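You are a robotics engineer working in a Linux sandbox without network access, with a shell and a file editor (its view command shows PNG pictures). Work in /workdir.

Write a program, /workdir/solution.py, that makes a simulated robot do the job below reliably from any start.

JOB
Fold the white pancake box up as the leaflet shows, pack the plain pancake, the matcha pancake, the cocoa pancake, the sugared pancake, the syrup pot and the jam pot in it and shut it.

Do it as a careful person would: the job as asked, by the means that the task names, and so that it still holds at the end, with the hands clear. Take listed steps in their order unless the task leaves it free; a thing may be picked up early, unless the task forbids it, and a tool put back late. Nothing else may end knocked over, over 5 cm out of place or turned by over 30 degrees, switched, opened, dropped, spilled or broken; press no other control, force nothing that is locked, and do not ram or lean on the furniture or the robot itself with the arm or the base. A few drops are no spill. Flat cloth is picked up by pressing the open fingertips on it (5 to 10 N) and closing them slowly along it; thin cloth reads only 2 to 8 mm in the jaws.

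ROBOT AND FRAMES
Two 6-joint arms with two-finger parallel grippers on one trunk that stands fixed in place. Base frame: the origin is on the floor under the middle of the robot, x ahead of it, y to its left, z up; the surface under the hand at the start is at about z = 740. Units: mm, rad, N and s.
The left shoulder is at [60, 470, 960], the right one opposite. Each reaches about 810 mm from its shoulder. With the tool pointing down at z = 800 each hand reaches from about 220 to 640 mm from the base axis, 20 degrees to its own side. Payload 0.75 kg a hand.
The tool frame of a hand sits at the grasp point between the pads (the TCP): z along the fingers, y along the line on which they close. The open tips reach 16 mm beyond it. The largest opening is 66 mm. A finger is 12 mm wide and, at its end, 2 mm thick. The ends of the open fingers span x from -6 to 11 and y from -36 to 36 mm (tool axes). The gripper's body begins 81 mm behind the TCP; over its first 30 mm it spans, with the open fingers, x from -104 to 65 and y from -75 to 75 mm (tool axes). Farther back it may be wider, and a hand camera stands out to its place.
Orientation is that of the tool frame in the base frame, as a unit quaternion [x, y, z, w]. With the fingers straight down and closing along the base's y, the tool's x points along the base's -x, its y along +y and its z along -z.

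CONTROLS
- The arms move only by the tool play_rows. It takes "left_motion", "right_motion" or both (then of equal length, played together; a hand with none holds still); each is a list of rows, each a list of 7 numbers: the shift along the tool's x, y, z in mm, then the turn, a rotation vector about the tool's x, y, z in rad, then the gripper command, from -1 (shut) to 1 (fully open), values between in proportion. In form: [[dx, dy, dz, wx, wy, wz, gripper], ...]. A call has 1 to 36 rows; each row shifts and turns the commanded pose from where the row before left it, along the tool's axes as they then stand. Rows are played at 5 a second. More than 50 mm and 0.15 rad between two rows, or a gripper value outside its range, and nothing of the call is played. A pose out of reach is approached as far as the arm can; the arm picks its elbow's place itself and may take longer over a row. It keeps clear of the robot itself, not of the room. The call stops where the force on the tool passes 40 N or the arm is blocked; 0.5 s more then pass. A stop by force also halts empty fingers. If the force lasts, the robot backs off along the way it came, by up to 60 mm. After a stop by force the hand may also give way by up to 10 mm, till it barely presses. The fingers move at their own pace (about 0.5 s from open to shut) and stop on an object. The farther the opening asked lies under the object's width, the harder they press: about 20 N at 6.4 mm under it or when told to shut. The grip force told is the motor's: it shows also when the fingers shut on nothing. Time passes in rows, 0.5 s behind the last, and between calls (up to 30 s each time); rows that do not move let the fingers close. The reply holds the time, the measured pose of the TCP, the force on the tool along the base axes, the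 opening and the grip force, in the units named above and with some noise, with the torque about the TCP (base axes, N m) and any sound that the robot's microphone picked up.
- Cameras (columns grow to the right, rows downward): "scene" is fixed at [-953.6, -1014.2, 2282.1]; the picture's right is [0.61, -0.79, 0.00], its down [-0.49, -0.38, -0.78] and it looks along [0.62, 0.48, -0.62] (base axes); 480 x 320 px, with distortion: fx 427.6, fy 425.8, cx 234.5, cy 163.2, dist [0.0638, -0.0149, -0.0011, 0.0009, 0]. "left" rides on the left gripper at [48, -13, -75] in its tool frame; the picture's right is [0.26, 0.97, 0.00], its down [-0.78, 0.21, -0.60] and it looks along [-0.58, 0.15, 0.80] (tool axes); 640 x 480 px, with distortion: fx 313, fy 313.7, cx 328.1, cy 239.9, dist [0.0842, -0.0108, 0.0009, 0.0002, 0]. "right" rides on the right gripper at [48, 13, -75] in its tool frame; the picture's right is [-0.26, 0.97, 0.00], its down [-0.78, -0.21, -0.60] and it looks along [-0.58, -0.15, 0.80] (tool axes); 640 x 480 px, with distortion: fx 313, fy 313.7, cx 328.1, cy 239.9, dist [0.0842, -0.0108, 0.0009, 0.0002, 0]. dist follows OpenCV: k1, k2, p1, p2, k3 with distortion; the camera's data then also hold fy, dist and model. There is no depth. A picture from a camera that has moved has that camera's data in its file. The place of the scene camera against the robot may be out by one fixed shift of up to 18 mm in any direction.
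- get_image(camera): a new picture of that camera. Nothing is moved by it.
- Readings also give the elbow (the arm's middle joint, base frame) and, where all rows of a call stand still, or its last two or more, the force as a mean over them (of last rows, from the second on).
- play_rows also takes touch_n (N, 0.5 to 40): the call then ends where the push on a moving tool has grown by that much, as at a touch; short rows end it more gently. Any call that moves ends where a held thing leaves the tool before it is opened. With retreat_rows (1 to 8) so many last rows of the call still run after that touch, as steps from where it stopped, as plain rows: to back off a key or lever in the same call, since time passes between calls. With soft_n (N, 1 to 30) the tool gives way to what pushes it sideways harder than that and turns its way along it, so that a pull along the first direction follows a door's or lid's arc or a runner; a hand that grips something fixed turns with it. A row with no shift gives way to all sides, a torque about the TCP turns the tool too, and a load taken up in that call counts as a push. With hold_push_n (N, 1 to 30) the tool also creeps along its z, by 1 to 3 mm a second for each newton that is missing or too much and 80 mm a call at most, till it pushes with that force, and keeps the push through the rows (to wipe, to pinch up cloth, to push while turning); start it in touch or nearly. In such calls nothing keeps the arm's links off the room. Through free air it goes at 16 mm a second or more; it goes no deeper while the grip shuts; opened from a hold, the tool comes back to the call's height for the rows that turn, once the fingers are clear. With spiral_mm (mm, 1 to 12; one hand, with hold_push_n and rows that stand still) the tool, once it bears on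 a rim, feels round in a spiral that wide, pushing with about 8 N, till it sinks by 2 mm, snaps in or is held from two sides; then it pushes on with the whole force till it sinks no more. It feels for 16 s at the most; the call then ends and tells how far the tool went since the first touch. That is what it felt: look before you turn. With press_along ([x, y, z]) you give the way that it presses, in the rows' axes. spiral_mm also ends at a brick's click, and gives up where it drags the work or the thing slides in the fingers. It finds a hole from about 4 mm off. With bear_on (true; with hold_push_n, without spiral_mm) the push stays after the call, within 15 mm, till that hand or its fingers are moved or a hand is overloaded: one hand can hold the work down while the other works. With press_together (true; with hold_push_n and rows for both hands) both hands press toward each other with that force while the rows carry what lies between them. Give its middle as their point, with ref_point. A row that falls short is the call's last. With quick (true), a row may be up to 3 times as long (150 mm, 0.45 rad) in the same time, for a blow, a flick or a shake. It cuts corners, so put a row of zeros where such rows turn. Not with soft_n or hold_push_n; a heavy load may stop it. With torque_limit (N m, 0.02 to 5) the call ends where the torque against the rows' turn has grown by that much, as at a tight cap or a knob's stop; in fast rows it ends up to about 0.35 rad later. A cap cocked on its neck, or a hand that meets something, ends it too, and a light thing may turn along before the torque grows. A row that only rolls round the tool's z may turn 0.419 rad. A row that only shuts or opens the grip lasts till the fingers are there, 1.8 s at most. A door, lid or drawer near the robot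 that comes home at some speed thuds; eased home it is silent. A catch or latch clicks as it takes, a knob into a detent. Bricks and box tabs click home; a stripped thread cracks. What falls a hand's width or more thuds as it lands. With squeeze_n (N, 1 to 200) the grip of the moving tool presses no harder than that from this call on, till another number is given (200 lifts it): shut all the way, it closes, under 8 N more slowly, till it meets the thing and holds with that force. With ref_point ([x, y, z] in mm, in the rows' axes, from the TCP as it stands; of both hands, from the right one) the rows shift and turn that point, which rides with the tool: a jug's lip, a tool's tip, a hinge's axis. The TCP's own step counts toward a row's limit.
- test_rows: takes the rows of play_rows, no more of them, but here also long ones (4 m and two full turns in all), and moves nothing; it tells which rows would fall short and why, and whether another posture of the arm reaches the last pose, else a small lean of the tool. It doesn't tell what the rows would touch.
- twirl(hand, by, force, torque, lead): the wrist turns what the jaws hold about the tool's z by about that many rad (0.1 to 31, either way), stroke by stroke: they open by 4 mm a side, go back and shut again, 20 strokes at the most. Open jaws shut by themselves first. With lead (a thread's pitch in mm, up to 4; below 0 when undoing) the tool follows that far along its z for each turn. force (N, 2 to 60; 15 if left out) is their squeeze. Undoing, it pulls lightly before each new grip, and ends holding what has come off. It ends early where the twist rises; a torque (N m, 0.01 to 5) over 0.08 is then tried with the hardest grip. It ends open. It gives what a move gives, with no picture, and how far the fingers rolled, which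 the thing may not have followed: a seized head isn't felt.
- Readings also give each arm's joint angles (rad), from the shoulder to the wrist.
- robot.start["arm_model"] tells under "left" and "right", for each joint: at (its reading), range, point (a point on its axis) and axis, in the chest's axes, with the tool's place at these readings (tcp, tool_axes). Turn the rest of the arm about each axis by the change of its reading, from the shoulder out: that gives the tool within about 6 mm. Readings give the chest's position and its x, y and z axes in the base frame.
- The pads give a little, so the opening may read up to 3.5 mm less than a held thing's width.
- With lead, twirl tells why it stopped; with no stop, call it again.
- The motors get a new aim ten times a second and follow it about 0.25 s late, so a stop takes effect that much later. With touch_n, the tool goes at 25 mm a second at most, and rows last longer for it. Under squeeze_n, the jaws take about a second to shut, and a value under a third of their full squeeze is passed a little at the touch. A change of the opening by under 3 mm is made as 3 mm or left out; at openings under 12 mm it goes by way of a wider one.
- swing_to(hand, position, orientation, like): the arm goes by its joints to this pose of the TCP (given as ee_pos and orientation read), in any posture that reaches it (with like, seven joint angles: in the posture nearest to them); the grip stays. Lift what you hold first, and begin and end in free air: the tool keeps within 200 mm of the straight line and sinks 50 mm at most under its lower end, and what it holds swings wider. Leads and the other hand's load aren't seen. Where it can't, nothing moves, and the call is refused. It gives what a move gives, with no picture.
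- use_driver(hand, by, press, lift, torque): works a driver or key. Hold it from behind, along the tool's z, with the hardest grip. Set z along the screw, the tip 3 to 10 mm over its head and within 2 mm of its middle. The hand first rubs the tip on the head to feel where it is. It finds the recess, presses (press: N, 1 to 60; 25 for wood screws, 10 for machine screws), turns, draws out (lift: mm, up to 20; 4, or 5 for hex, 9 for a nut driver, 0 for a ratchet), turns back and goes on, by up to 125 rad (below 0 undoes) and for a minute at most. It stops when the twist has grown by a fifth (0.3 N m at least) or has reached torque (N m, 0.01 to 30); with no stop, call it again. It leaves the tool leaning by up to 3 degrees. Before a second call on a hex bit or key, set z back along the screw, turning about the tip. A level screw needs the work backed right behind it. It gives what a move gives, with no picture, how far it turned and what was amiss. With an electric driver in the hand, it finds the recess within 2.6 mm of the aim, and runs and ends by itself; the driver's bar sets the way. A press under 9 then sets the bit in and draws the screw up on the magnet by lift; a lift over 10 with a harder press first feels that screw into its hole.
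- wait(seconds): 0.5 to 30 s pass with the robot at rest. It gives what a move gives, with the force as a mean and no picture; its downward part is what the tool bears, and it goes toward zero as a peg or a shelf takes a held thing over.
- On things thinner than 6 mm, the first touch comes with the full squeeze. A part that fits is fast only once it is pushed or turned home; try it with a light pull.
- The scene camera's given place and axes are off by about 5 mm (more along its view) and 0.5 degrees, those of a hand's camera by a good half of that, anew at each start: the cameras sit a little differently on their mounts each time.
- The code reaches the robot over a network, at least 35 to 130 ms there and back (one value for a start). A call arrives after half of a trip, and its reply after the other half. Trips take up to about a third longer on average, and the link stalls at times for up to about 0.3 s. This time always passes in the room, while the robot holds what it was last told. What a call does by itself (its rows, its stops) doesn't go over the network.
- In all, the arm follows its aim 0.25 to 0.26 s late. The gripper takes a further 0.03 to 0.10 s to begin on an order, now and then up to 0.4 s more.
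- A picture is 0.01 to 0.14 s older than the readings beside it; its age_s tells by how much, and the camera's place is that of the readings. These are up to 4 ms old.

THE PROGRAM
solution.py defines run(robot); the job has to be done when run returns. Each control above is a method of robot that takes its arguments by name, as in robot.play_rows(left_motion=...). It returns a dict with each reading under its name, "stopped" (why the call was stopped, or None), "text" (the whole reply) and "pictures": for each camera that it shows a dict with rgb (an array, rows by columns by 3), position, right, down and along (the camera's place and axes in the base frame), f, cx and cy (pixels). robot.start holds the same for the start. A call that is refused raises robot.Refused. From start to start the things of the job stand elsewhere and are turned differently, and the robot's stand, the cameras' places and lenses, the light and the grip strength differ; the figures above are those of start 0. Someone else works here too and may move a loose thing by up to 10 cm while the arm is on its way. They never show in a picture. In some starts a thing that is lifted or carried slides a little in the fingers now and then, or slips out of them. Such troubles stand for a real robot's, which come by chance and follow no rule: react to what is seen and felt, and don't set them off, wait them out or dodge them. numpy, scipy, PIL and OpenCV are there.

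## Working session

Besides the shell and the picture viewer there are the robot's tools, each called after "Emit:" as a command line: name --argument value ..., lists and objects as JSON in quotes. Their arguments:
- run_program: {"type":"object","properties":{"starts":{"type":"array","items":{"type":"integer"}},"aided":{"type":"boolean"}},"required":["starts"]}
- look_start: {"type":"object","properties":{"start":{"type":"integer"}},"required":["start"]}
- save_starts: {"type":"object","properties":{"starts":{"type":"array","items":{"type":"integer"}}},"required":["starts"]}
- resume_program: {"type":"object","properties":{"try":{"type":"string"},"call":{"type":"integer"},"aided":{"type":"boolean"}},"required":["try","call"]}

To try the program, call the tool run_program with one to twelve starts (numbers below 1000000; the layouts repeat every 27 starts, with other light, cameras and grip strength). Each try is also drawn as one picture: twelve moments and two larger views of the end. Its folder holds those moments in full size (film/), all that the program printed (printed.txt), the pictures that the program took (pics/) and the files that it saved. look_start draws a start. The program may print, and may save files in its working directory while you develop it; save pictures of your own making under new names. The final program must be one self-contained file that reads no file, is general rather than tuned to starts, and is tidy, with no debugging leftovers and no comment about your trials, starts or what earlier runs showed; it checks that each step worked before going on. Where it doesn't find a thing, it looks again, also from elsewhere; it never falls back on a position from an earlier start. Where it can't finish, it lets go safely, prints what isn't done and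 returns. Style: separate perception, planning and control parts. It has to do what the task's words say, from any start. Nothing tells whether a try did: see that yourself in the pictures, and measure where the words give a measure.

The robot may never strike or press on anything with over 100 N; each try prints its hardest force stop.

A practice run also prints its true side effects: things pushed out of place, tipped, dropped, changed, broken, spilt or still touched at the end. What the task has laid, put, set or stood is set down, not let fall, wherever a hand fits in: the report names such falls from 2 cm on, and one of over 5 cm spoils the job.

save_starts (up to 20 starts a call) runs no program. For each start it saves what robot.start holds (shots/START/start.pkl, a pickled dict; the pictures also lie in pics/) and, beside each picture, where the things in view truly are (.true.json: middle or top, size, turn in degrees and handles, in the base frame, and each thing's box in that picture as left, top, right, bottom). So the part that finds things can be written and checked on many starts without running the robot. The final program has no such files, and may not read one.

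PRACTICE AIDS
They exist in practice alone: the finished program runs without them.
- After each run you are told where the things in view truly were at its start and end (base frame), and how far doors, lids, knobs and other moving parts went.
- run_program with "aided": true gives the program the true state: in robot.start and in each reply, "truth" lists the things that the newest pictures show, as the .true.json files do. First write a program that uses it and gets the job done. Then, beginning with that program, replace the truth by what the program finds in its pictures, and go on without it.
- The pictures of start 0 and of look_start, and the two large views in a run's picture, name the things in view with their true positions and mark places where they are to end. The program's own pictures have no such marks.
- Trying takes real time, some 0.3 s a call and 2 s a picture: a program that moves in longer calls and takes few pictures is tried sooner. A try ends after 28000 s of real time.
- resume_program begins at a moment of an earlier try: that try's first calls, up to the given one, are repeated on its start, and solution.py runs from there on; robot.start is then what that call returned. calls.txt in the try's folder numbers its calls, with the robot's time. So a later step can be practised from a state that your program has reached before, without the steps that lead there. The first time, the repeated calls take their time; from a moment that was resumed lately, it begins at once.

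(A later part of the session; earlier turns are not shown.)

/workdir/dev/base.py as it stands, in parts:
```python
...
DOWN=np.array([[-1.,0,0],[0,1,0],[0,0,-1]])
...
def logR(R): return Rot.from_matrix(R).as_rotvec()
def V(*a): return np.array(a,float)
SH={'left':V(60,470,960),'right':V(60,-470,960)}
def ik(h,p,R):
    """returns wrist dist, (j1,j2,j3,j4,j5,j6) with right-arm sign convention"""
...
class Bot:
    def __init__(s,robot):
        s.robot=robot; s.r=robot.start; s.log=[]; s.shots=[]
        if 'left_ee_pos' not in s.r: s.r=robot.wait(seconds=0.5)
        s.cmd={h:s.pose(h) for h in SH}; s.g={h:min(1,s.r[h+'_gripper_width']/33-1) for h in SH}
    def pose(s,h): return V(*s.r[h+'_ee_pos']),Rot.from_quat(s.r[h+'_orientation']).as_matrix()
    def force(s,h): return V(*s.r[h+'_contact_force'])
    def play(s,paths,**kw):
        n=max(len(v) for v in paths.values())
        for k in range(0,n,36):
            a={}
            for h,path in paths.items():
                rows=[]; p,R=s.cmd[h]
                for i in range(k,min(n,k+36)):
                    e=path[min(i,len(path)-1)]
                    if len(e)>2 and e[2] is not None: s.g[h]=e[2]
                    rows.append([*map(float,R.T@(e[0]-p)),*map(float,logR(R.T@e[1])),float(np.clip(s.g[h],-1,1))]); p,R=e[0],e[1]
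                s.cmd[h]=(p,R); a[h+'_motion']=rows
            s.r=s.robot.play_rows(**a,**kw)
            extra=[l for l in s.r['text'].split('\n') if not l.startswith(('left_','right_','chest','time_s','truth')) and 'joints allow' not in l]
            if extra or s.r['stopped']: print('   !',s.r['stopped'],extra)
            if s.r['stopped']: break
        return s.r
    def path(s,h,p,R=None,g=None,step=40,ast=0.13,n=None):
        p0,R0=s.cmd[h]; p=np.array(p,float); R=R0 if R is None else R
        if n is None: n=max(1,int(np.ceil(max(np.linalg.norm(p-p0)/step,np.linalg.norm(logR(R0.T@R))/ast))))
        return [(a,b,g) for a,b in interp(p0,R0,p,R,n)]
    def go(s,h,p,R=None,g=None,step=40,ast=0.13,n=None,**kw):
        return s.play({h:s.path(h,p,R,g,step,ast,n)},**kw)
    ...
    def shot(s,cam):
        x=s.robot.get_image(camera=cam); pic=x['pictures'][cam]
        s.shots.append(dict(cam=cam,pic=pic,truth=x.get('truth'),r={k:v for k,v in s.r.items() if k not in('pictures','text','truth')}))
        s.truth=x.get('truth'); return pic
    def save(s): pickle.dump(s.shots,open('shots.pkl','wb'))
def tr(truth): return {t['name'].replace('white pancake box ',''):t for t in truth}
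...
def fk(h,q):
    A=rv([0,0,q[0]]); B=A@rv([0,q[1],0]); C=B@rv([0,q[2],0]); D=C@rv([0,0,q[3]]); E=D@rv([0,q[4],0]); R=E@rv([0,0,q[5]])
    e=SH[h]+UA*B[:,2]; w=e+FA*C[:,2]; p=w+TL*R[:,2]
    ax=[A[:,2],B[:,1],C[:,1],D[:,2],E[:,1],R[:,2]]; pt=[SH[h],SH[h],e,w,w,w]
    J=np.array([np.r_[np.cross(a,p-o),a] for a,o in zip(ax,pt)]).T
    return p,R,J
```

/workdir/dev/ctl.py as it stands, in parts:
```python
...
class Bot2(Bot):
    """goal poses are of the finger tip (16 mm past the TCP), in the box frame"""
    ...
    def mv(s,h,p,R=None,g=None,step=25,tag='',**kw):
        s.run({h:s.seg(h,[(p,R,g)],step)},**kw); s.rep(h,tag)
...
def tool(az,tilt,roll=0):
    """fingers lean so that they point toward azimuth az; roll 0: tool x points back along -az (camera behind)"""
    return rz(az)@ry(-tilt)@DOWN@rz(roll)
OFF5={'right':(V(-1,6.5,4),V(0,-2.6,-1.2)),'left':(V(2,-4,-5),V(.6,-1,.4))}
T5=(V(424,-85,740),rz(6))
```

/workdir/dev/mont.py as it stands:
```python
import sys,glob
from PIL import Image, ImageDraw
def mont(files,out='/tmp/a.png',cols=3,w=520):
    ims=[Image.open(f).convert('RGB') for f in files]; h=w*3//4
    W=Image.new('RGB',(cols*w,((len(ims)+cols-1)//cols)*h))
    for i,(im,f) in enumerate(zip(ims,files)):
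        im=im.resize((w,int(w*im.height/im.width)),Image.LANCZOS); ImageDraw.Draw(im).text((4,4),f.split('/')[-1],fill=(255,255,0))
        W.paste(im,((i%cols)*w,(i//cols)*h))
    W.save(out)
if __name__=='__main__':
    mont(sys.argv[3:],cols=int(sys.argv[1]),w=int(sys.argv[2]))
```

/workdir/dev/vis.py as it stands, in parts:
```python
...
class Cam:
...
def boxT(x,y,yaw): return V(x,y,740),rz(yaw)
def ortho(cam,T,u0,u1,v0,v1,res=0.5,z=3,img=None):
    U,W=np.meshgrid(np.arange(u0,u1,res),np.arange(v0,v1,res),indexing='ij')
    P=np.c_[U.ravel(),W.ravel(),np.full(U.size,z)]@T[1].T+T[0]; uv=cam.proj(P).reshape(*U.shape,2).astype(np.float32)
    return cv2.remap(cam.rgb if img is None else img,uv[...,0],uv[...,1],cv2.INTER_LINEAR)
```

Emit:
run_program --starts '[5]' --aided true

```text
start 5: the program ran to its end; ended at 50 s after 37 calls; force stops 0; side effects: pancake box is still touched; picture: runs/007_start5/film.png
truly, at the start (base frame, mm): white pancake box middle [424.0, -85.0, 741.0], turned -174.0 degrees; plain pancake middle [354.0, 323.0, 756.0], turned 93.0 degrees; white pancake box inside top [424.0, -87.0, 743.0], turned -174.0 degrees; matcha pancake middle [358.0, 237.0, 756.0], turned 173.0 degrees; cocoa pancake middle [444.0, 327.0, 756.0], turned -107.0 degrees; sugared pancake middle [448.0, 242.0, 756.0], turned -27.0 degrees; syrup pot middle [533.0, 332.0, 756.0], turned -87.0 degrees; jam pot middle [538.0, 246.0, 756.0], turned -87.0 degrees; steel tray middle [448.0, 285.0, 746.0], turned -87.0 degrees; white pancake box right front ear middle [286.0, 8.0, 741.0], turned to -0.0 degrees (shut 90.0, open 0.0); white pancake box right side middle [297.0, -99.0, 741.0], turned to 0.0 degrees (shut 90.0, open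 0.0); white pancake box front wall middle [413.0, 22.0, 741.0], turned to -0.0 degrees (shut 90.0, open 0.0); white pancake box wall top middle [410.0, 52.0, 741.0], turned to -0.0 degrees (shut 90.0, open 0.0); white pancake box inner wall middle [407.0, 81.0, 741.0], turned to -0.0 degrees (shut 90.0, open 0.0); white pancake box right back ear middle [308.0, -206.0, 741.0], turned to 0.0 degrees (shut 90.0, open 0.0); white pancake box back wall middle [436.0, -193.0, 741.0], turned to -0.0 degrees (shut 90.0, open 0.0)
truly, at the end (base frame, mm): white pancake box middle [436.0, -101.0, 741.0], turned -175.0 degrees; plain pancake middle [354.0, 323.0, 756.0], turned 93.0 degrees; white pancake box inside top [436.0, -102.0, 743.0], turned -175.0 degrees; matcha pancake middle [358.0, 237.0, 756.0], turned 173.0 degrees; syrup pot middle [533.0, 332.0, 756.0], turned -87.0 degrees; jam pot middle [538.0, 246.0, 756.0], turned -87.0 degrees; white pancake box front wall middle [426.0, 7.0, 742.0], turned to 0.0 degrees (shut 90.0, open 0.0); white pancake box wall top middle [423.0, 37.0, 742.0], turned to -0.0 degrees (shut 90.0, open 0.0); white pancake box inner wall middle [421.0, 66.0, 742.0], turned to -0.0 degrees (shut 90.0, open 0.0); white pancake box left front ear middle [554.0, 18.0, 742.0], turned to 0.0 degrees (shut 90.0, open 0.0); white pancake box right side middle [308.0, -112.0, 742.0], turned to 0.0 degrees (shut 90.0, open 0.0); white pancake box left side middle [564.0, -89.0, 742.0], turned to 0.0 degrees (shut 90.0, open 0.0); white pancake box right back ear middle [318.0, -219.0, 742.0], turned to 0.0 degrees (shut 90.0, open 0.0); white pancake box right front ear middle [299.0, -5.0, 742.0], turned to 0.0 degrees (shut 90.0, open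 0.0); white pancake box back wall middle [446.0, -208.0, 741.0], turned to 0.0 degrees (shut 90.0, open 0.0); white pancake box left back ear middle [573.0, -196.0, 742.0], turned to 0.0 degrees (shut 90.0, open 0.0)
truly, parts that move: white pancake box right front ear turns from 90 (shut) to 0 (open) degrees: -0 at the start, -0 to -0 on the way, 0 at the end; white pancake box right side turns from 90 (shut) to 0 (open) degrees: 0 at the start, 0 to 0 on the way, 0 at the end; white pancake box front wall turns from 90 (shut) to 0 (open) degrees: -0 at the start, -0 to -0 on the way, 0 at the end; white pancake box wall top turns from 90 (shut) to 0 (open) degrees: -0 at the start, -0 to -0 on the way, -0 at the end; white pancake box inner wall turns from 90 (shut) to 0 (open) degrees: -0 at the start, -0 to -0 on the way, -0 at the end; white pancake box right back ear turns from 90 (shut) to 0 (open) degrees: 0 at the start, 0 to 0 on the way, 0 at the end; white pancake box back wall turns from 90 (shut) to 0 (open) degrees: -0 at the start, -0 to -0 on the way, 0 at the end; white pancake box right lid wing turns from 90 (shut) to 0 (open) degrees: 0 at the start, 0 to 0 on the way, 0 at the end
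ached as far as the arm can: row 1 (row 1: the arm would meet the robot's body; short by 18.0 mm and 0.017 rad)"]
 r goal [-170.  -50.   10.] e [-3.3 -1.6 57. ] F [ 0.9 -0.7  1.8] w 0.0 [435.0, -99.0, 741.0] -175.0 0 
   ! None ["right hand out of reach, approached as far as the arm can: row 1 (row 1: the arm would meet the robot's body; short by 10.0 mm and 0.0 rad)"]
 r goal [-170.  -50.    0.] e [-3.4 -1.7 66.9] F [0.9 0.  1.1] w 0.0 [435.0, -99.0, 741.0] -175.0 0 
   ! None ["right hand out of reach, approached as far as the arm can: row 1 (row 1: the arm would meet the robot's body; short by 8.0 mm and 0.0 rad)"]
 r goal [-170.  -50.   -8.] e [-3.6 -1.7 74.8] F [0.7 0.  1.8] w 0.0 [435.0, -99.0, 741.0] -175.0 0 
 r goal [-160.  -50.   -5.] e [-3.8 -4.5 73.5] F [ 0.5  0.2 -3.9] w 0.0 [435.0, -99.0, 741.0] -175.0 0 
 r goal [-155.  -50.   -5.] e [-3.1 -6.  75. ] F [-1.4 -1.3  0.8] w 0.0 [435.0, -99.0, 741.0] -175.0 0 
 r goal [-150.  -50.   -5.] e [-4.1 -8.9 74.4] F [-1.7 -2.9  1.6] w 0.0 [435.0, -99.0, 741.0] -175.0 0 
 r goal [-145.  -50.   -5.] e [-4.1 -8.7 73.3] F [-2.4 -2.6  1.4] w 0.0 [435.0, -100.0, 741.0] -175.0 0 
 r goal [-142.  -50.    5.] e [-1.7 -4.7 74.8] F [ 0.3 -0.1 -4.4] w 0.0 [435.0, -100.0, 741.0] -175.0 0 
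 r goal [-138.  -50.   12.] e [-1.7 -5.2 74.6] F [-0.3 -0.1 -3.5] w 0.0 [435.0, -100.0, 741.0] -175.0 0 
 r goal [-132.  -50.   20.] e [-1.2 -4.2 74.1] F [-0.3 -0.3 -4.7] w 0.0 [435.0, -100.0, 741.0] -175.0 0 
 r goal [-120.  -50.   28.] e [-2.1 -2.7 73.7] F [-0.1  0.1 -3.6] w 0.0 [435.0, -100.0, 741.0] -175.0 0 
 r goal [-105.  -50.   30.] e [-4.4 -6.7 73.3] F [-3.5 -2.6  0.9] w 0.0 [435.0, -100.0, 741.0] -175.0 0 
 r goal [-135.  -50.   30.] e [-4.2 -5.9 74. ] F [ 2.8  4.  -2.3] w 0.0 [435.0, -100.0, 741.0] -175.0 0 
 r goal [-95. -50.  30.] e [-3.8 -8.2 72.5] F [-2.2 -3.2  1.7] w 0.0 [436.0, -100.0, 741.0] -175.0 0 
 r goal [-135.  -50.   30.] e [-2.8 -7.1 74. ] F [ 2.3  2.8 -2.6] w 0.0 [436.0, -100.0, 741.0] -175.0 0 
 r goal [-85. -50.  30.] e [-3.7 -8.  72.3] F [-3.3 -3.9  0.4] w 0.0 [436.0, -100.0, 741.0] -175.0 0 
 r goal [-135.  -50.   30.] e [-3.  -5.4 76.2] F [ 1.6  4.7 -1.7] w 0.0 [436.0, -100.0, 741.0] -175.0 0 
 r goal [-75. -50.  30.] e [-2.2 -6.  72.5] F [-2.4 -3.2  1.2] w 0.0 [436.0, -100.0, 741.0] -175.0 0 
 r goal [-135.  -50.   30.] e [-3.2 -6.2 75.3] F [ 3.2  4.2 -3.3] w 0.0 [436.0, -100.0, 741.0] -175.0 0 
 r goal [-140.  -50.   30.] e [-3.2 -5.8 75.4] F [ 4.   4.  -2.6] w 0.0 [436.0, -101.0, 741.0] -175.0 0
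```

```bash
cd /workdir; head -12 runs/007_start5/printed.txt | cut -c1-200; cat > solution.py <<'EOF'
import sys; sys.path.insert(0,'/workdir/dev')
from ctl import *
import re
def run(robot):
    sys.stdout=open('log.txt','w',buffering=1)
    b=Bot(robot)
    b.go('right',[400,-150,950],DOWN)
    first=True
    for name,R in [('down',tool(0,0)),('down r90',tool(0,0,90)),('down r-90',tool(0,0,-90)),('az90 t30',tool(90,30)),('az90 t50',tool(90,50)),('az60 t30',tool(60,30)),('az0 t15 r-90',tool(0,15,-90)),('az0 t30 r-90',tool(0,30,-90)),('az0 t30 r0',tool(0,30,0))]:
      out=[]
      for y,z in ((-100,740),(-300,740),(-100,790),(-100,860)):
        p0,R0=b.cmd['right']; p1=V(400,y,z)-16*R[:,2]
        rows=[[*(R0.T@(p1-p0)),*logR(R0.T@R),-1]]+[[*(R.T@V(-10,0,0)),0,0,0,-1]]*30
        t=robot.test_rows(right_motion=[[float(x) for x in r] for r in rows])
        if first: print(t); first=False
        m=re.search(r'row (\d+)',t['text']); out.append(400-10*(int(m.group(1))-2) if m else None)
      print(name,out,t['text'][:150])
    b.go('right',[400,-80,900],tool(90,70,0),g=-1)
    b.go('left',[400,120,900],tool(-90,35,0))
    b.go('right',[400,-80,830],tool(90,0,0),g=-1); b.shot('left')
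    b.go('right',[400,-80,830],tool(90,0,90),g=-1); b.shot('left')
    b.go('right',[400,-80,830],tool(90,0,0),g=1); b.shot('left');b.shot('scene')
    b.save()
EOF
```

```text
 r goal [-170.  -50.  120.] e [-0.8 -1.4  3.1] F [ 1.4  4.6 -1.8] w 0.0 [424.0, -85.0, 741.0] -174.0 0 
 l goal [20. 50. 60.] e [ 0.2  0.  -2.9] F [-4.4  4.8  1.5] w 0.0 [424.0, -85.0, 741.0] -174.0 0 
 l goal [20. 50. 20.] e [-1.5  0.8 -7. ] F [-0.1 -1.1  1.2] w 0.0 [424.0, -85.0, 741.0] -174.0 0 
 l goal [20. 50. 10.] e [-1.4  0.9 -5.4] F [-2.1  4.4  5.3] w 0.0 [424.0, -85.0, 742.0] -174.0 0 
 l goal [20. 50.  3.] e [ 0.8 -3.   1.9] F [-2.7  3.4  5.8] w 0.0 [426.0, -89.0, 741.0] -174.0 0 
 l goal [20. 50. -5.] e [ 2.  -5.   9.7] F [-3.8  5.7 10.9] w 0.0 [428.0, -90.0, 741.0] -174.0 0 
 l goal [ 20.  50. -15.] e [ 4.4 -8.7 19.7] F [-6.5  9.4 17.6] w 0.0 [430.0, -94.0, 741.0] -175.0 0 
 l goal [ 20.  50. -30.] e [  8.1 -14.1  34.7] F [-8.1 10.8 24.5] w 0.0 [434.0, -99.0, 741.0] -175.0 0 
   ! None ["right hand out of reach, approached as far as the arm can: row 3 (row 3: the arm would meet the robot's body; short by 15.0 mm and 0.0 rad)"]
 r goal [-170.  -50.   30.] e [-3.  -1.6 37.4] F [-0.   0.9  2.3] w 0.0 [435.0, -99.0, 741.0] -175.0 0 
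   ! None ["right hand out of reach, approached as far as the arm can: row 1 (row 1: the arm would meet the robot's body; short by 18.0 mm and 0.017 rad)"]
 r goal [-170.  -50.   10.] e [-3.3 -1.6 57. ] F [ 0.9 -0.7  1.8] w 0.0 [435.0, -99.0, 741.0] -175.0 0 
```

Emit:
run_program --starts '[5]' --aided true

```text
start 5: the program ran to its end; ended at 22 s after 46 calls; force stops 0; side effects: none; picture: runs/008_start5/film.png
truly, at the start (base frame, mm): white pancake box middle [424.0, -85.0, 741.0], turned -174.0 degrees; plain pancake middle [354.0, 323.0, 756.0], turned 93.0 degrees; white pancake box inside top [424.0, -87.0, 743.0], turned -174.0 degrees; matcha pancake middle [358.0, 237.0, 756.0], turned 173.0 degrees; cocoa pancake middle [444.0, 327.0, 756.0], turned -107.0 degrees; sugared pancake middle [448.0, 242.0, 756.0], turned -27.0 degrees; syrup pot middle [533.0, 332.0, 756.0], turned -87.0 degrees; jam pot middle [538.0, 246.0, 756.0], turned -87.0 degrees; steel tray middle [448.0, 285.0, 746.0], turned -87.0 degrees; white pancake box right front ear middle [286.0, 8.0, 741.0], turned to -0.0 degrees (shut 90.0, open 0.0); white pancake box right side middle [297.0, -99.0, 741.0], turned to 0.0 degrees (shut 90.0, open 0.0); white pancake box front wall middle [413.0, 22.0, 741.0], turned to -0.0 degrees (shut 90.0, open 0.0); white pancake box wall top middle [410.0, 52.0, 741.0], turned to -0.0 degrees (shut 90.0, open 0.0); white pancake box inner wall middle [407.0, 81.0, 741.0], turned to -0.0 degrees (shut 90.0, open 0.0); white pancake box right back ear middle [308.0, -206.0, 741.0], turned to 0.0 degrees (shut 90.0, open 0.0); white pancake box back wall middle [436.0, -193.0, 741.0], turned to -0.0 degrees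 (shut 90.0, open 0.0)
truly, at the end (base frame, mm): white pancake box middle [424.0, -85.0, 741.0], turned -174.0 degrees; plain pancake middle [354.0, 323.0, 756.0], turned 93.0 degrees; white pancake box inside top [424.0, -87.0, 743.0], turned -174.0 degrees; matcha pancake middle [358.0, 237.0, 756.0], turned 173.0 degrees; cocoa pancake middle [444.0, 327.0, 756.0], turned -107.0 degrees; sugared pancake middle [448.0, 242.0, 756.0], turned -27.0 degrees; syrup pot middle [533.0, 332.0, 756.0], turned -87.0 degrees; jam pot middle [538.0, 246.0, 756.0], turned -87.0 degrees; white pancake box front wall middle [413.0, 22.0, 741.0], turned to -0.0 degrees (shut 90.0, open 0.0); white pancake box right side middle [297.0, -99.0, 741.0], turned to 0.0 degrees (shut 90.0, open 0.0); white pancake box back wall middle [436.0, -193.0, 741.0], turned to -0.0 degrees (shut 90.0, open 0.0); white pancake box wall top middle [410.0, 52.0, 741.0], turned to -0.0 degrees (shut 90.0, open 0.0); white pancake box inner wall middle [407.0, 81.0, 741.0], turned to -0.0 degrees (shut 90.0, open 0.0); white pancake box right front ear middle [286.0, 8.0, 741.0], turned to -0.0 degrees (shut 90.0, open 0.0); white pancake box left side middle [552.0, -72.0, 741.0], turned to 0.0 degrees (shut 90.0, open 0.0); white pancake box right back ear middle [308.0, -206.0, 741.0], turned to 0.0 degrees (shut 90.0, open 0.0)
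truly, parts that move: white pancake box right front ear turns from 90 (shut) to 0 (open) degrees: -0 at the start, -0 to -0 on the way, -0 at the end; white pancake box right side turns from 90 (shut) to 0 (open) degrees: 0 at the start, 0 to 0 on the way, 0 at the end; white pancake box front wall turns from 90 (shut) to 0 (open) degrees: -0 at the start, -0 to -0 on the way, -0 at the end; white pancake box wall top turns from 90 (shut) to 0 (open) degrees: -0 at the start, -0 to -0 on the way, -0 at the end; white pancake box inner wall turns from 90 (shut) to 0 (open) degrees: -0 at the start, -0 to -0 on the way, -0 at the end; white pancake box right back ear turns from 90 (shut) to 0 (open) degrees: 0 at the start, 0 to 0 on the way, 0 at the end; white pancake box back wall turns from 90 (shut) to 0 (open) degrees: -0 at the start, -0 to -0 on the way, -0 at the end; white pancake box lid turns from 90 (shut) to 0 (open) degrees: 0 at the start, 0 to 0 on the way, 0 at the end
```

```bash
cd /workdir; cat > dev/last.sh <<'EOF'
ls -d /workdir/runs/* | sort -V | tail -${1:-1} | head -1
EOF
cd $(sh dev/last.sh); cut -c1-700 log.txt; python3 /workdir/dev/mont.py 2 640 $(ls pics/*.png | tail -n +4)
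```

```text
{'stopped': None, 'text': "right hand would fall short: row 19, 20, 21, 22, 23, 24, 25, 26, 27, 28, 29, 30, 31 (row 19: the arm would meet the robot's body; short by 12.0 mm and 0.0 rad; no clear posture reaches the last pose from here)", 'right hand would fall short': "row 19, 20, 21, 22, 23, 24, 25, 26, 27, 28, 29, 30, 31 (row 19: the arm would meet the robot's body; short by 12.0 mm and 0.0 rad; no clear posture reaches the last pose from here)", 'truth': [{'name': 'white pancake box', 'centre': [424.0, -85.0, 741.0], 'size': [203.0, 163.0, 3.0], 'yaw': -174.0, 'tilt': 0, 'foot_top_z': [740.0, 743.0]}, {'name': 'plain pancake', 'centre': [354.0, 323.0, 756.0], 'size': [57.0, 57.0, 25.0], 
down [230, 240, 190, None] every row is in reach
down r90 [240, 250, 230, None] every row is in reach
down r-90 [240, 250, 230, None] every row is in reach
az90 t30 [250, 250, 240, None] every row is in reach
az90 t50 [250, 290, 240, None] every row is in reach
az60 t30 [280, 280, 250, None] every row is in reach
az0 t15 r-90 [280, 280, 250, None] every row is in reach
az0 t30 r-90 [300, 300, 270, None] every row is in reach
az0 t30 r0 [280, 280, 230, None] every row is in reach
```

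View /tmp/a.png

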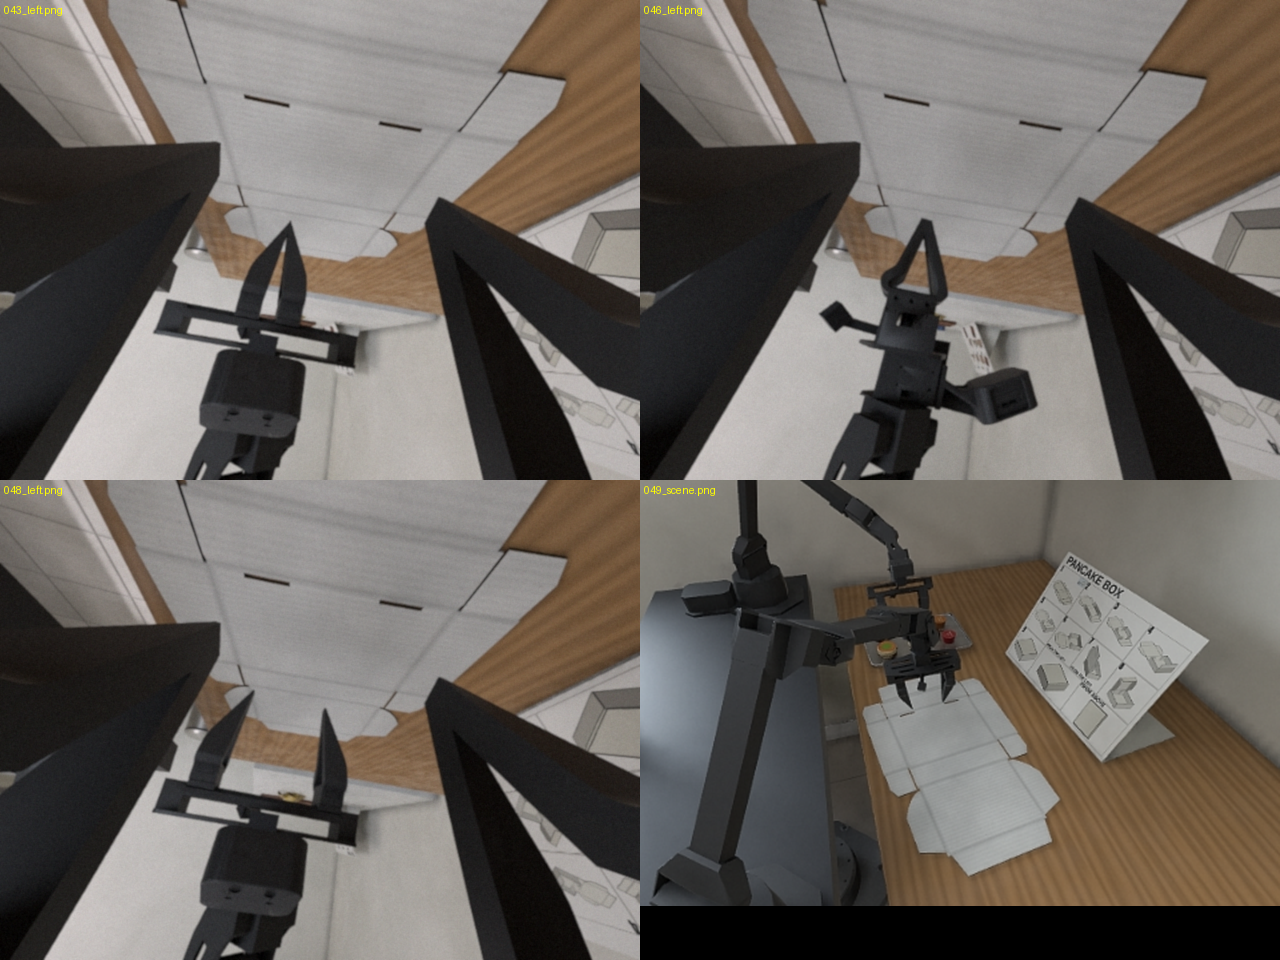

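```bash
cd /workdir/dev; python3 - <<'EOF'
from vis import *
ims=[]
for s in range(27):
    d=pickle.load(open(f'../shots/{s}/start.pkl','rb'))
    o=ortho(Cam(d['pictures']['scene']),boxT(0,0,0),100,850,-600,500,3.4,z=0).copy()
    for x in range(200,850,100): cv2.line(o,(0,int((x-100)/3.4)),(999,int((x-100)/3.4)),(0,255,255) if x in(200,600) else (0,90,200))
    for y in range(-400,500,200): cv2.line(o,(int((y+600)/3.4),0),(int((y+600)/3.4),999),(0,255,255) if y==0 else (0,90,200))
    cv2.putText(o,str(s),(3,16),0,0.6,(255,255,0),2); ims.append(o)
ims+=[ims[0]*0]*3
cv2.imwrite('/tmp/a.png',np.vstack([np.hstack(ims[k:k+5]) for k in range(0,30,5)])[...,::-1])
EOF
```

```text
(no output)
```

View /tmp/a.png

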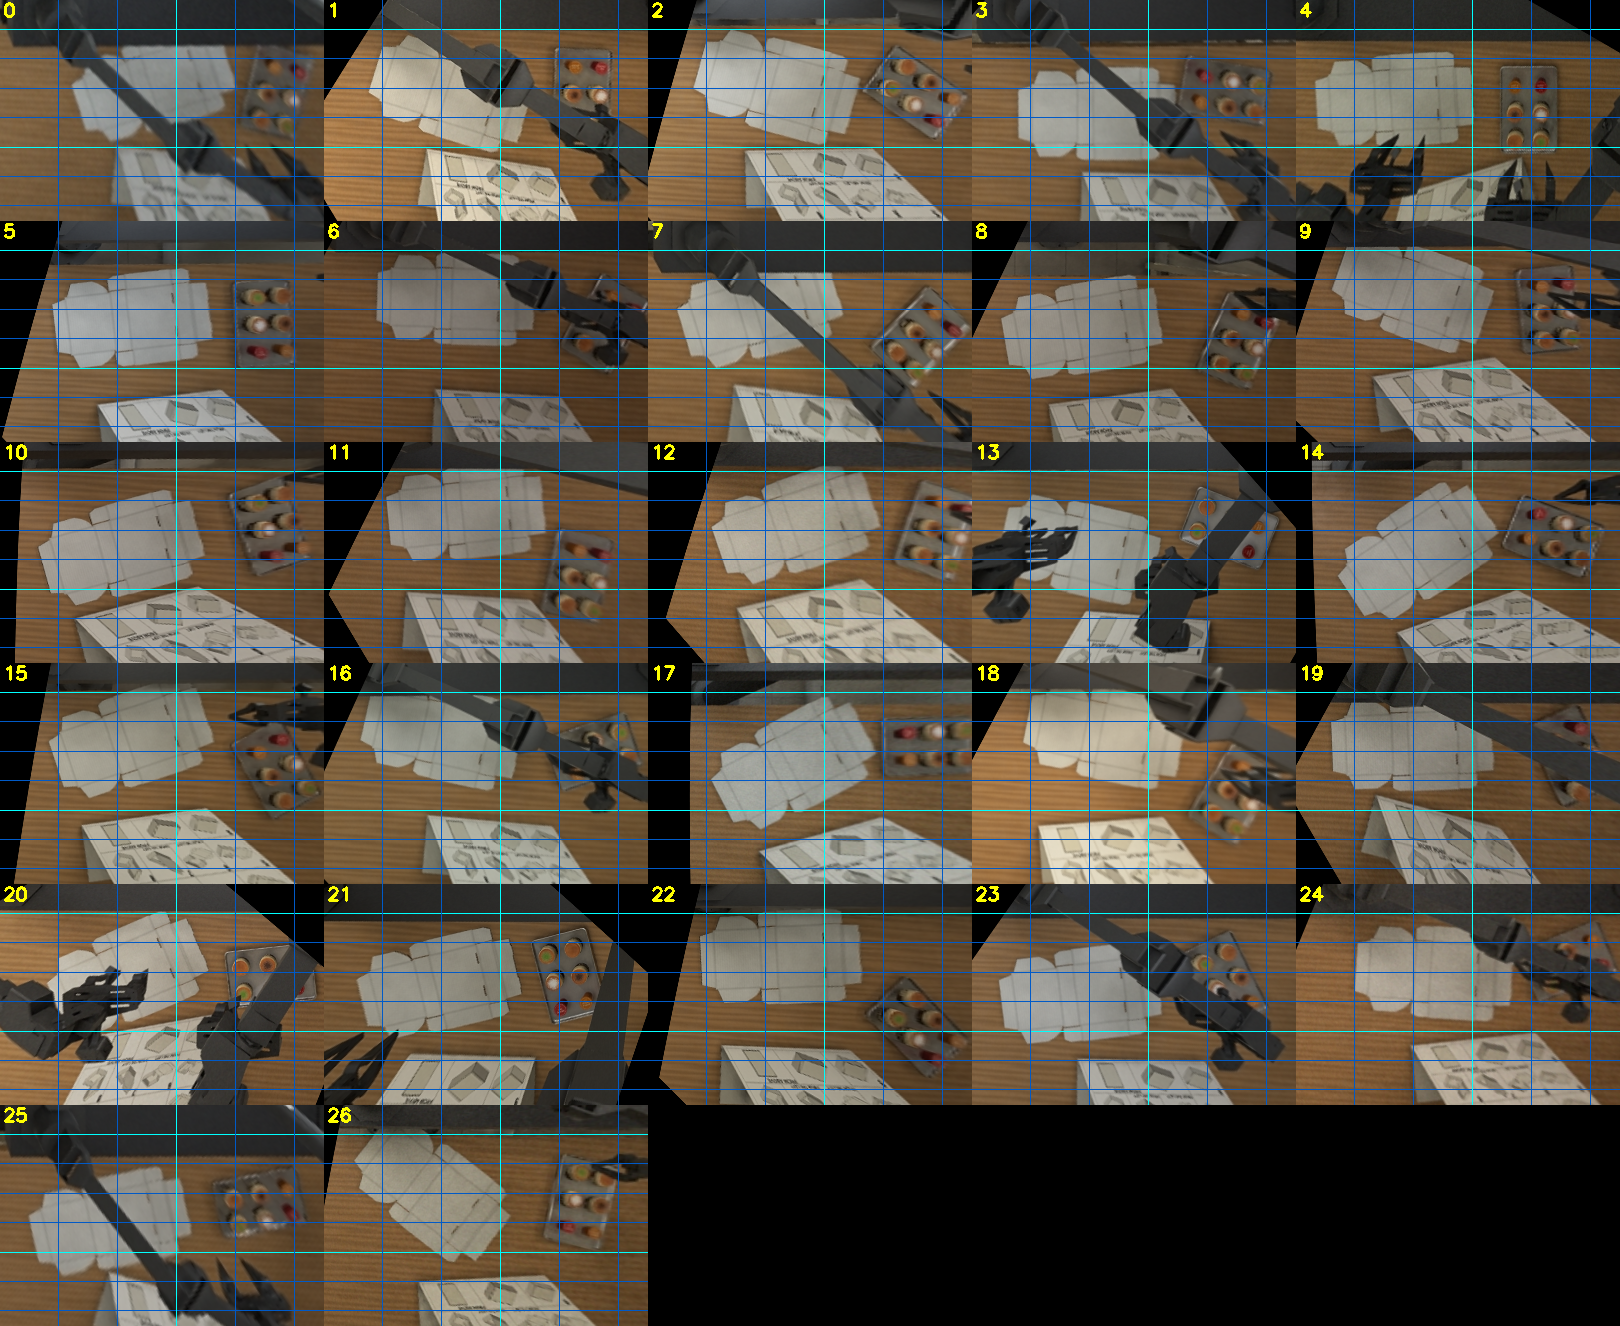

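```bash
cd /workdir; python3 - <<'EOF'
s=open('dev/base.py').read()
s=s.replace("            extra=[","            s.log.append({h:(s.cmd[h],s.pose(h),s.force(h),s.r[h+'_ft_torque']) for h in SH})\n            extra=[")
s=s.replace("pickle.dump(s.shots,open('shots.pkl','wb'))","pickle.dump(s.shots,open('shots.pkl','wb')); pickle.dump(s.log,open('log.pkl','wb'))")
s=s.replace("        s.robot=robot;","        import sys; sys.stdout=open('log.txt','w',buffering=1)\n        s.robot=robot;")
s=s.replace("s.r['stopped'],extra)","s.r['stopped'],[e.replace('out of reach, approached as far as the arm can','') for e in extra])")
open('dev/base.py','w').write(s)
EOF
cat > solution.py <<'EOF'
import sys; sys.path.insert(0,'/workdir/dev')
from ctl import *
def run(robot):
    b=Bot2(robot,T5,OFF5)
    RR=tool(0,10,-90); RL=tool(-70,30)
    b.mv('right',(-132,-50,100),RR,66)
    b.mv('left',(20,60,60),RL,0)
    for z in (20,5,-5,-15): b.mv('left',(20,60,z))
    for z in (30,10,0): b.mv('right',(-132,-50,z))
    b.shot('right')
    for u in (-125,-118,-112,-106): b.mv('right',(u,-50,0))
    b.shot('right'); b.shot('left')
    for u,z in ((-104,10),(-102,18),(-98,26),(-88,33),(-72,36)): b.mv('right',(u,-50,z),step=5)
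    b.shot('right'); b.shot('left')
    for u in (-105,-62,-100,-52,-95,-42,-90): b.mv('right',(u,-50,36),step=10)
    b.shot('right'); b.shot('left')
    robot.wait(seconds=10); b.mv('right',(-90,-50,100))
    b.shot('scene')
    b.save()
EOF
```

```text
(no output)
```

Emit:
run_program --starts '[5]' --aided true

```text
start 5: the program ran to its end; ended at 48 s after 35 calls; force stops 1, the hardest at 40 N; side effects: pancake box is still touched; picture: runs/009_start5/film.png
truly, at the start (base frame, mm): white pancake box middle [424.0, -85.0, 741.0], turned -174.0 degrees; plain pancake middle [354.0, 323.0, 756.0], turned 93.0 degrees; white pancake box inside top [424.0, -87.0, 743.0], turned -174.0 degrees; matcha pancake middle [358.0, 237.0, 756.0], turned 173.0 degrees; cocoa pancake middle [444.0, 327.0, 756.0], turned -107.0 degrees; sugared pancake middle [448.0, 242.0, 756.0], turned -27.0 degrees; syrup pot middle [533.0, 332.0, 756.0], turned -87.0 degrees; jam pot middle [538.0, 246.0, 756.0], turned -87.0 degrees; steel tray middle [448.0, 285.0, 746.0], turned -87.0 degrees; white pancake box right front ear middle [286.0, 8.0, 741.0], turned to -0.0 degrees (shut 90.0, open 0.0); white pancake box right side middle [297.0, -99.0, 741.0], turned to 0.0 degrees (shut 90.0, open 0.0); white pancake box front wall middle [413.0, 22.0, 741.0], turned to -0.0 degrees (shut 90.0, open 0.0); white pancake box wall top middle [410.0, 52.0, 741.0], turned to -0.0 degrees (shut 90.0, open 0.0); white pancake box inner wall middle [407.0, 81.0, 741.0], turned to -0.0 degrees (shut 90.0, open 0.0); white pancake box right back ear middle [308.0, -206.0, 741.0], turned to 0.0 degrees (shut 90.0, open 0.0); white pancake box back wall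 middle [436.0, -193.0, 741.0], turned to -0.0 degrees (shut 90.0, open 0.0)
truly, at the end (base frame, mm): white pancake box middle [431.0, -95.0, 742.0], turned -175.0 degrees; plain pancake middle [354.0, 323.0, 756.0], turned 93.0 degrees; white pancake box inside top [432.0, -96.0, 743.0], turned -175.0 degrees; matcha pancake middle [358.0, 237.0, 756.0], turned 173.0 degrees; cocoa pancake middle [444.0, 327.0, 756.0], turned -107.0 degrees; sugared pancake middle [448.0, 242.0, 756.0], turned -27.0 degrees; syrup pot middle [533.0, 332.0, 756.0], turned -87.0 degrees; jam pot middle [538.0, 246.0, 756.0], turned -87.0 degrees; white pancake box front wall middle [422.0, 13.0, 742.0], turned to 0.0 degrees (shut 90.0, open 0.0); white pancake box wall top middle [419.0, 43.0, 742.0], turned to -0.0 degrees (shut 90.0, open 0.0); white pancake box inner wall middle [417.0, 72.0, 742.0], turned to -0.0 degrees (shut 90.0, open 0.0); white pancake box left front ear middle [549.0, 24.0, 742.0], turned to 0.0 degrees (shut 90.0, open 0.0); white pancake box right side middle [304.0, -106.0, 742.0], turned to 0.0 degrees (shut 90.0, open 0.0); white pancake box left side middle [559.0, -83.0, 742.0], turned to 0.0 degrees (shut 90.0, open 0.0); white pancake box right back ear middle [313.0, -213.0, 742.0], turned to 0.0 degrees (shut 90.0, open 0.0); white pancake box right front ear middle [294.0, 1.0, 742.0], turned to 0.0 degrees (shut 90.0, open 0.0)
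truly, parts that move: white pancake box right front ear turns from 90 (shut) to 0 (open) degrees: -0 at the start, -0 to -0 on the way, 0 at the end; white pancake box right side turns from 90 (shut) to 0 (open) degrees: 0 at the start, 0 to 0 on the way, 0 at the end; white pancake box front wall turns from 90 (shut) to 0 (open) degrees: -0 at the start, -0 to -0 on the way, 0 at the end; white pancake box wall top turns from 90 (shut) to 0 (open) degrees: -0 at the start, -0 to -0 on the way, -0 at the end; white pancake box inner wall turns from 90 (shut) to 0 (open) degrees: -0 at the start, -0 to -0 on the way, -0 at the end; white pancake box right back ear turns from 90 (shut) to 0 (open) degrees: 0 at the start, 0 to 0 on the way, 0 at the end; white pancake box back wall turns from 90 (shut) to 0 (open) degrees: -0 at the start, -0 to -0 on the way, -0 at the end; white pancake box right lid wing turns from 90 (shut) to 0 (open) degrees: 0 at the start, 0 to 0 on the way, 0 at the end
```

```bash
cd /workdir; cd $(sh dev/last.sh); cut -c1-200 log.txt
```

```text
 r goal [-132.  -50.  100.] e [ 0.2 -2.6 -0.1] F [1.  2.1 0.8] w 66.0 [424.0, -85.0, 741.0] -174.0 0 
 l goal [20. 60. 60.] e [ 0.5  0.4 -3. ] F [-4.1  4.2  1.8] w 0.0 [424.0, -85.0, 741.0] -174.0 0 
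 l goal [20. 60. 20.] e [-0.8  1.  -6.6] F [ 2.  -0.5  2.1] w 0.0 [424.0, -85.0, 741.0] -174.0 0 
 l goal [20. 60.  5.] e [ 0.4 -1.5 -0. ] F [-3.6  4.8  5.8] w 0.0 [426.0, -87.0, 741.0] -174.0 0 
 l goal [20. 60. -5.] e [ 3.7 -5.9  9.7] F [-3.5  6.4 11.2] w 0.0 [429.0, -91.0, 741.0] -175.0 0 
 l goal [ 20.  60. -15.] e [ 5.3 -8.6 19.9] F [-4.1  7.1 16.7] w 0.0 [431.0, -94.0, 741.0] -175.0 0 
 r goal [-132.  -50.   30.] e [ 0.9 -2.2  0.3] F [0.9 0.5 1.9] w 66.0 [431.0, -94.0, 741.0] -175.0 0 
 r goal [-132.  -50.   10.] e [ 0.6 -2.2  0.4] F [0.2 1.  1.5] w 66.0 [431.0, -94.0, 741.0] -175.0 0 
 r goal [-132.  -50.    0.] e [ 0.7 -2.   9.6] F [-6.8 -8.2 31. ] w 66.0 [431.0, -94.0, 741.0] -175.0 0 
   ! stopped in row 1 (right hand): the force on the tool passed its limit at 40 N (the readings are from after the stop); the commanded pose is now the measured one ['stops so far: 1, the hardest at 
 r goal [-125.  -50.    0.] e [-6.4 -1.4  9.5] F [-3.3 -2.5 10.9] w 66.0 [431.0, -94.0, 741.0] -175.0 0 
   ! None ['stops so far: 1, the hardest at 40 N']
 r goal [-118.  -50.    0.] e [-8.9 -1.7 10.8] F [-2.6 -1.8  1.6] w 66.0 [431.0, -95.0, 742.0] -175.0 0 
   ! None ['stops so far: 1, the hardest at 40 N']
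 r goal [-112.  -50.    0.] e [-7.5 -0.6 12.4] F [-2.9 -3.7  1.6] w 66.0 [431.0, -95.0, 742.0] -175.0 0 
   ! None ['stops so far: 1, the hardest at 40 N']
 r goal [-106.  -50.    0.] e [-7.5 -0.5 12.5] F [-3.2 -3.4  1.3] w 66.0 [431.0, -95.0, 742.0] -175.0 0 
   ! None ['stops so far: 1, the hardest at 40 N']
 r goal [-104.  -50.   10.] e [-6.9 -0.2 13.3] F [-0.2 -0.4 -3.4] w 66.0 [431.0, -95.0, 742.0] -175.0 0 
   ! None ['stops so far: 1, the hardest at 40 N']
 r goal [-102.  -50.   18.] e [-7.6 -0.2 12.7] F [-1.1 -0.2 -3.9] w 66.0 [431.0, -95.0, 742.0] -175.0 0 
   ! None ['stops so far: 1, the hardest at 40 N']
 r goal [-98. -50.  26.] e [-7.3  0.1 11.9] F [-0.2 -0.1 -4.3] w 66.0 [431.0, -95.0, 742.0] -175.0 0 
   ! None ['stops so far: 1, the hardest at 40 N']
 r goal [-88. -50.  33.] e [-6.9 -0.1 12.4] F [-0.1  0.  -4.2] w 66.0 [431.0, -95.0, 742.0] -175.0 0 
   ! None ['stops so far: 1, the hardest at 40 N']
 r goal [-72. -50.  36.] e [-7.4  0.5 12.2] F [-4.3 -3.2  1.3] w 66.0 [431.0, -95.0, 742.0] -175.0 0 
   ! None ['stops so far: 1, the hardest at 40 N']
 r goal [-105.  -50.   36.] e [-9.9  0.4 11.3] F [ 3.8  4.9 -1.9] w 66.0 [431.0, -95.0, 742.0] -175.0 0 
   ! None ['stops so far: 1, the hardest at 40 N']
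 r goal [-62. -50.  36.] e [-7.8  0.9 11.6] F [-3.3 -3.3  0.7] w 66.0 [431.0, -95.0, 742.0] -175.0 0 
   ! None ['stops so far: 1, the hardest at 40 N']
 r goal [-100.  -50.   36.] e [-10.6   1.1  11.9] F [ 5.   3.9 -2.6] w 66.0 [431.0, -95.0, 742.0] -175.0 0 
   ! None ['stops so far: 1, the hardest at 40 N']
 r goal [-52. -50.  36.] e [-7.9  1.3 13.2] F [-3.7 -3.9  1.1] w 66.0 [431.0, -95.0, 742.0] -175.0 0 
   ! None ['stops so far: 1, the hardest at 40 N']
 r goal [-95. -50.  36.] e [-11.3  -0.3  11.7] F [ 3.7  4.1 -2.4] w 66.0 [431.0, -95.0, 742.0] -175.0 0 
   ! None ['stops so far: 1, the hardest at 40 N']
 r goal [-42. -50.  36.] e [-7.5  1.5 13.3] F [-4.2 -3.2  0.5] w 66.0 [431.0, -95.0, 742.0] -175.0 0 
   ! None ['stops so far: 1, the hardest at 40 N']
 r goal [-90. -50.  36.] e [-10.1   0.1  11.5] F [ 3.4  4.  -2.6] w 66.0 [431.0, -95.0, 742.0] -175.0 0 
   ! None ['stops so far: 1, the hardest at 40 N']
 r goal [-90. -50. 100.] e [-8.4  3.4 14.1] F [-0.4 -0.4 -3. ] w 66.0 [431.0, -95.0, 742.0] -175.0 0 
```

```bash
cd /workdir; python3 - <<'EOF'
s=open('dev/base.py').read()
s=s.replace("'time_s','truth'))","'time_s','truth','stops so far'))")
s=s.replace("            if s.r['stopped']: break","            if s.r['stopped']:\n                for h in paths: s.cmd[h]=s.pose(h)\n                break")
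open('dev/base.py','w').write(s)
EOF
cat > solution.py <<'EOF'
import sys; sys.path.insert(0,'/workdir/dev')
from ctl import *
def run(robot):
    b=Bot(robot)
    def st(h,tag=''):
        c,m=b.cmd[h],b.pose(h); qc=ik(h,*c)[1]; qm=ik(h,*m)[1]; J=fk(h,qm)[2]
        print(tag,'c',c[0],'m',m[0],'dq',np.round((qm-qc)*1000).astype(int),'F',b.force(h),b.r[h+'_ft_torque'],'tau',J.T@np.r_[b.force(h)/1000,b.r[h+'_ft_torque']])
    h='right'
    b.go(h,[420,-500,900],DOWN,-1); st(h)
    for z in (790,770,760,755,750,746,742,738,734): 
        b.go(h,[420,-500,z]); st(h)
        if b.force(h)[2]>22: break
    for i in range(2): b.go(h,[420,-500,z],n=5); st(h,'still')
    for d in ([0,4,0],[0,4,0],[0,-8,0],[-4,0,0],[-4,0,0],[8,0,0],[0,0,4],[0,0,4],[0,0,4],[0,0,4],[0,0,4],[0,0,4],[0,0,4],[0,0,4],[0,0,20]):
        b.go(h,b.cmd[h][0]+d); st(h)
    b.go(h,[420,-500,730],step=4,touch_n=3); st(h,'touch'); print(b.r['stopped'])
    b.go(h,b.cmd[h][0],n=3); st(h,'still')
    b.go(h,b.cmd[h][0],n=10,hold_push_n=5); st(h,'push')
    b.go(h,b.cmd[h][0],n=3); st(h,'still')
    b.go(h,b.cmd[h][0]+[0,-30,0],n=10,hold_push_n=2); st(h,'push')
    b.go(h,b.cmd[h][0],n=3); st(h,'still')
    b.go(h,[420,-500,820]); st(h)
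    b.go(h,[420,-500,790]); st(h)
    b.save()
EOF
```

```text
(no output)
```

Emit:
run_program --starts '[5]' --aided true

```text
start 5: the program ran to its end; ended at 39 s after 33 calls; force stops 1, the hardest at 44 N; side effects: none; picture: runs/010_start5/film.png
truly, at the start (base frame, mm): white pancake box middle [424.0, -85.0, 741.0], turned -174.0 degrees; plain pancake middle [354.0, 323.0, 756.0], turned 93.0 degrees; white pancake box inside top [424.0, -87.0, 743.0], turned -174.0 degrees; matcha pancake middle [358.0, 237.0, 756.0], turned 173.0 degrees; cocoa pancake middle [444.0, 327.0, 756.0], turned -107.0 degrees; sugared pancake middle [448.0, 242.0, 756.0], turned -27.0 degrees; syrup pot middle [533.0, 332.0, 756.0], turned -87.0 degrees; jam pot middle [538.0, 246.0, 756.0], turned -87.0 degrees; steel tray middle [448.0, 285.0, 746.0], turned -87.0 degrees; white pancake box right front ear middle [286.0, 8.0, 741.0], turned to -0.0 degrees (shut 90.0, open 0.0); white pancake box right side middle [297.0, -99.0, 741.0], turned to 0.0 degrees (shut 90.0, open 0.0); white pancake box front wall middle [413.0, 22.0, 741.0], turned to -0.0 degrees (shut 90.0, open 0.0); white pancake box wall top middle [410.0, 52.0, 741.0], turned to -0.0 degrees (shut 90.0, open 0.0); white pancake box inner wall middle [407.0, 81.0, 741.0], turned to -0.0 degrees (shut 90.0, open 0.0); white pancake box right back ear middle [308.0, -206.0, 741.0], turned to 0.0 degrees (shut 90.0, open 0.0); white pancake box back wall middle [436.0, -193.0, 741.0], turned to -0.0 degrees (shut 90.0, open 0.0)
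truly, at the end (base frame, mm): white pancake box middle [424.0, -85.0, 741.0], turned -174.0 degrees; plain pancake middle [354.0, 323.0, 756.0], turned 93.0 degrees; white pancake box inside top [424.0, -87.0, 743.0], turned -174.0 degrees; matcha pancake middle [358.0, 237.0, 756.0], turned 173.0 degrees; cocoa pancake middle [444.0, 327.0, 756.0], turned -107.0 degrees; sugared pancake middle [448.0, 242.0, 756.0], turned -27.0 degrees; syrup pot middle [533.0, 332.0, 756.0], turned -87.0 degrees; jam pot middle [538.0, 246.0, 756.0], turned -87.0 degrees; white pancake box lid flap middle [456.0, -393.0, 741.0], turned to 0.0 degrees (shut 90.0, open 0.0); white pancake box lid middle [446.0, -295.0, 741.0], turned to 0.0 degrees (shut 90.0, open 0.0); white pancake box right lid wing middle [330.0, -311.0, 741.0], turned to 0.0 degrees (shut 90.0, open 0.0); white pancake box left lid wing middle [563.0, -287.0, 741.0], turned to 0.0 degrees (shut 90.0, open 0.0); steel tray middle [448.0, 285.0, 746.0], turned -87.0 degrees; white pancake box back wall middle [436.0, -193.0, 741.0], turned to -0.0 degrees (shut 90.0, open 0.0); white pancake box left back ear middle [563.0, -179.0, 741.0], turned to 0.0 degrees (shut 90.0, open 0.0); white pancake box inner wall middle [407.0, 81.0, 741.0], turned to -0.0 degrees (shut 90.0, open 0.0)
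truly, parts that move: white pancake box right front ear turns from 90 (shut) to 0 (open) degrees: -0 at the start, -0 to -0 on the way, -0 at the end; white pancake box right side turns from 90 (shut) to 0 (open) degrees: 0 at the start, 0 to 0 on the way, 0 at the end; white pancake box front wall turns from 90 (shut) to 0 (open) degrees: -0 at the start, -0 to -0 on the way, -0 at the end; white pancake box wall top turns from 90 (shut) to 0 (open) degrees: -0 at the start, -0 to -0 on the way, -0 at the end; white pancake box inner wall turns from 90 (shut) to 0 (open) degrees: -0 at the start, -0 to -0 on the way, -0 at the end; white pancake box right back ear turns from 90 (shut) to 0 (open) degrees: 0 at the start, 0 to 0 on the way, 0 at the end; white pancake box back wall turns from 90 (shut) to 0 (open) degrees: -0 at the start, -0 to -0 on the way, -0 at the end; white pancake box lid flap turns from 90 (shut) to 0 (open) degrees: 0 at the start, 0 to 0 on the way, 0 at the end
```

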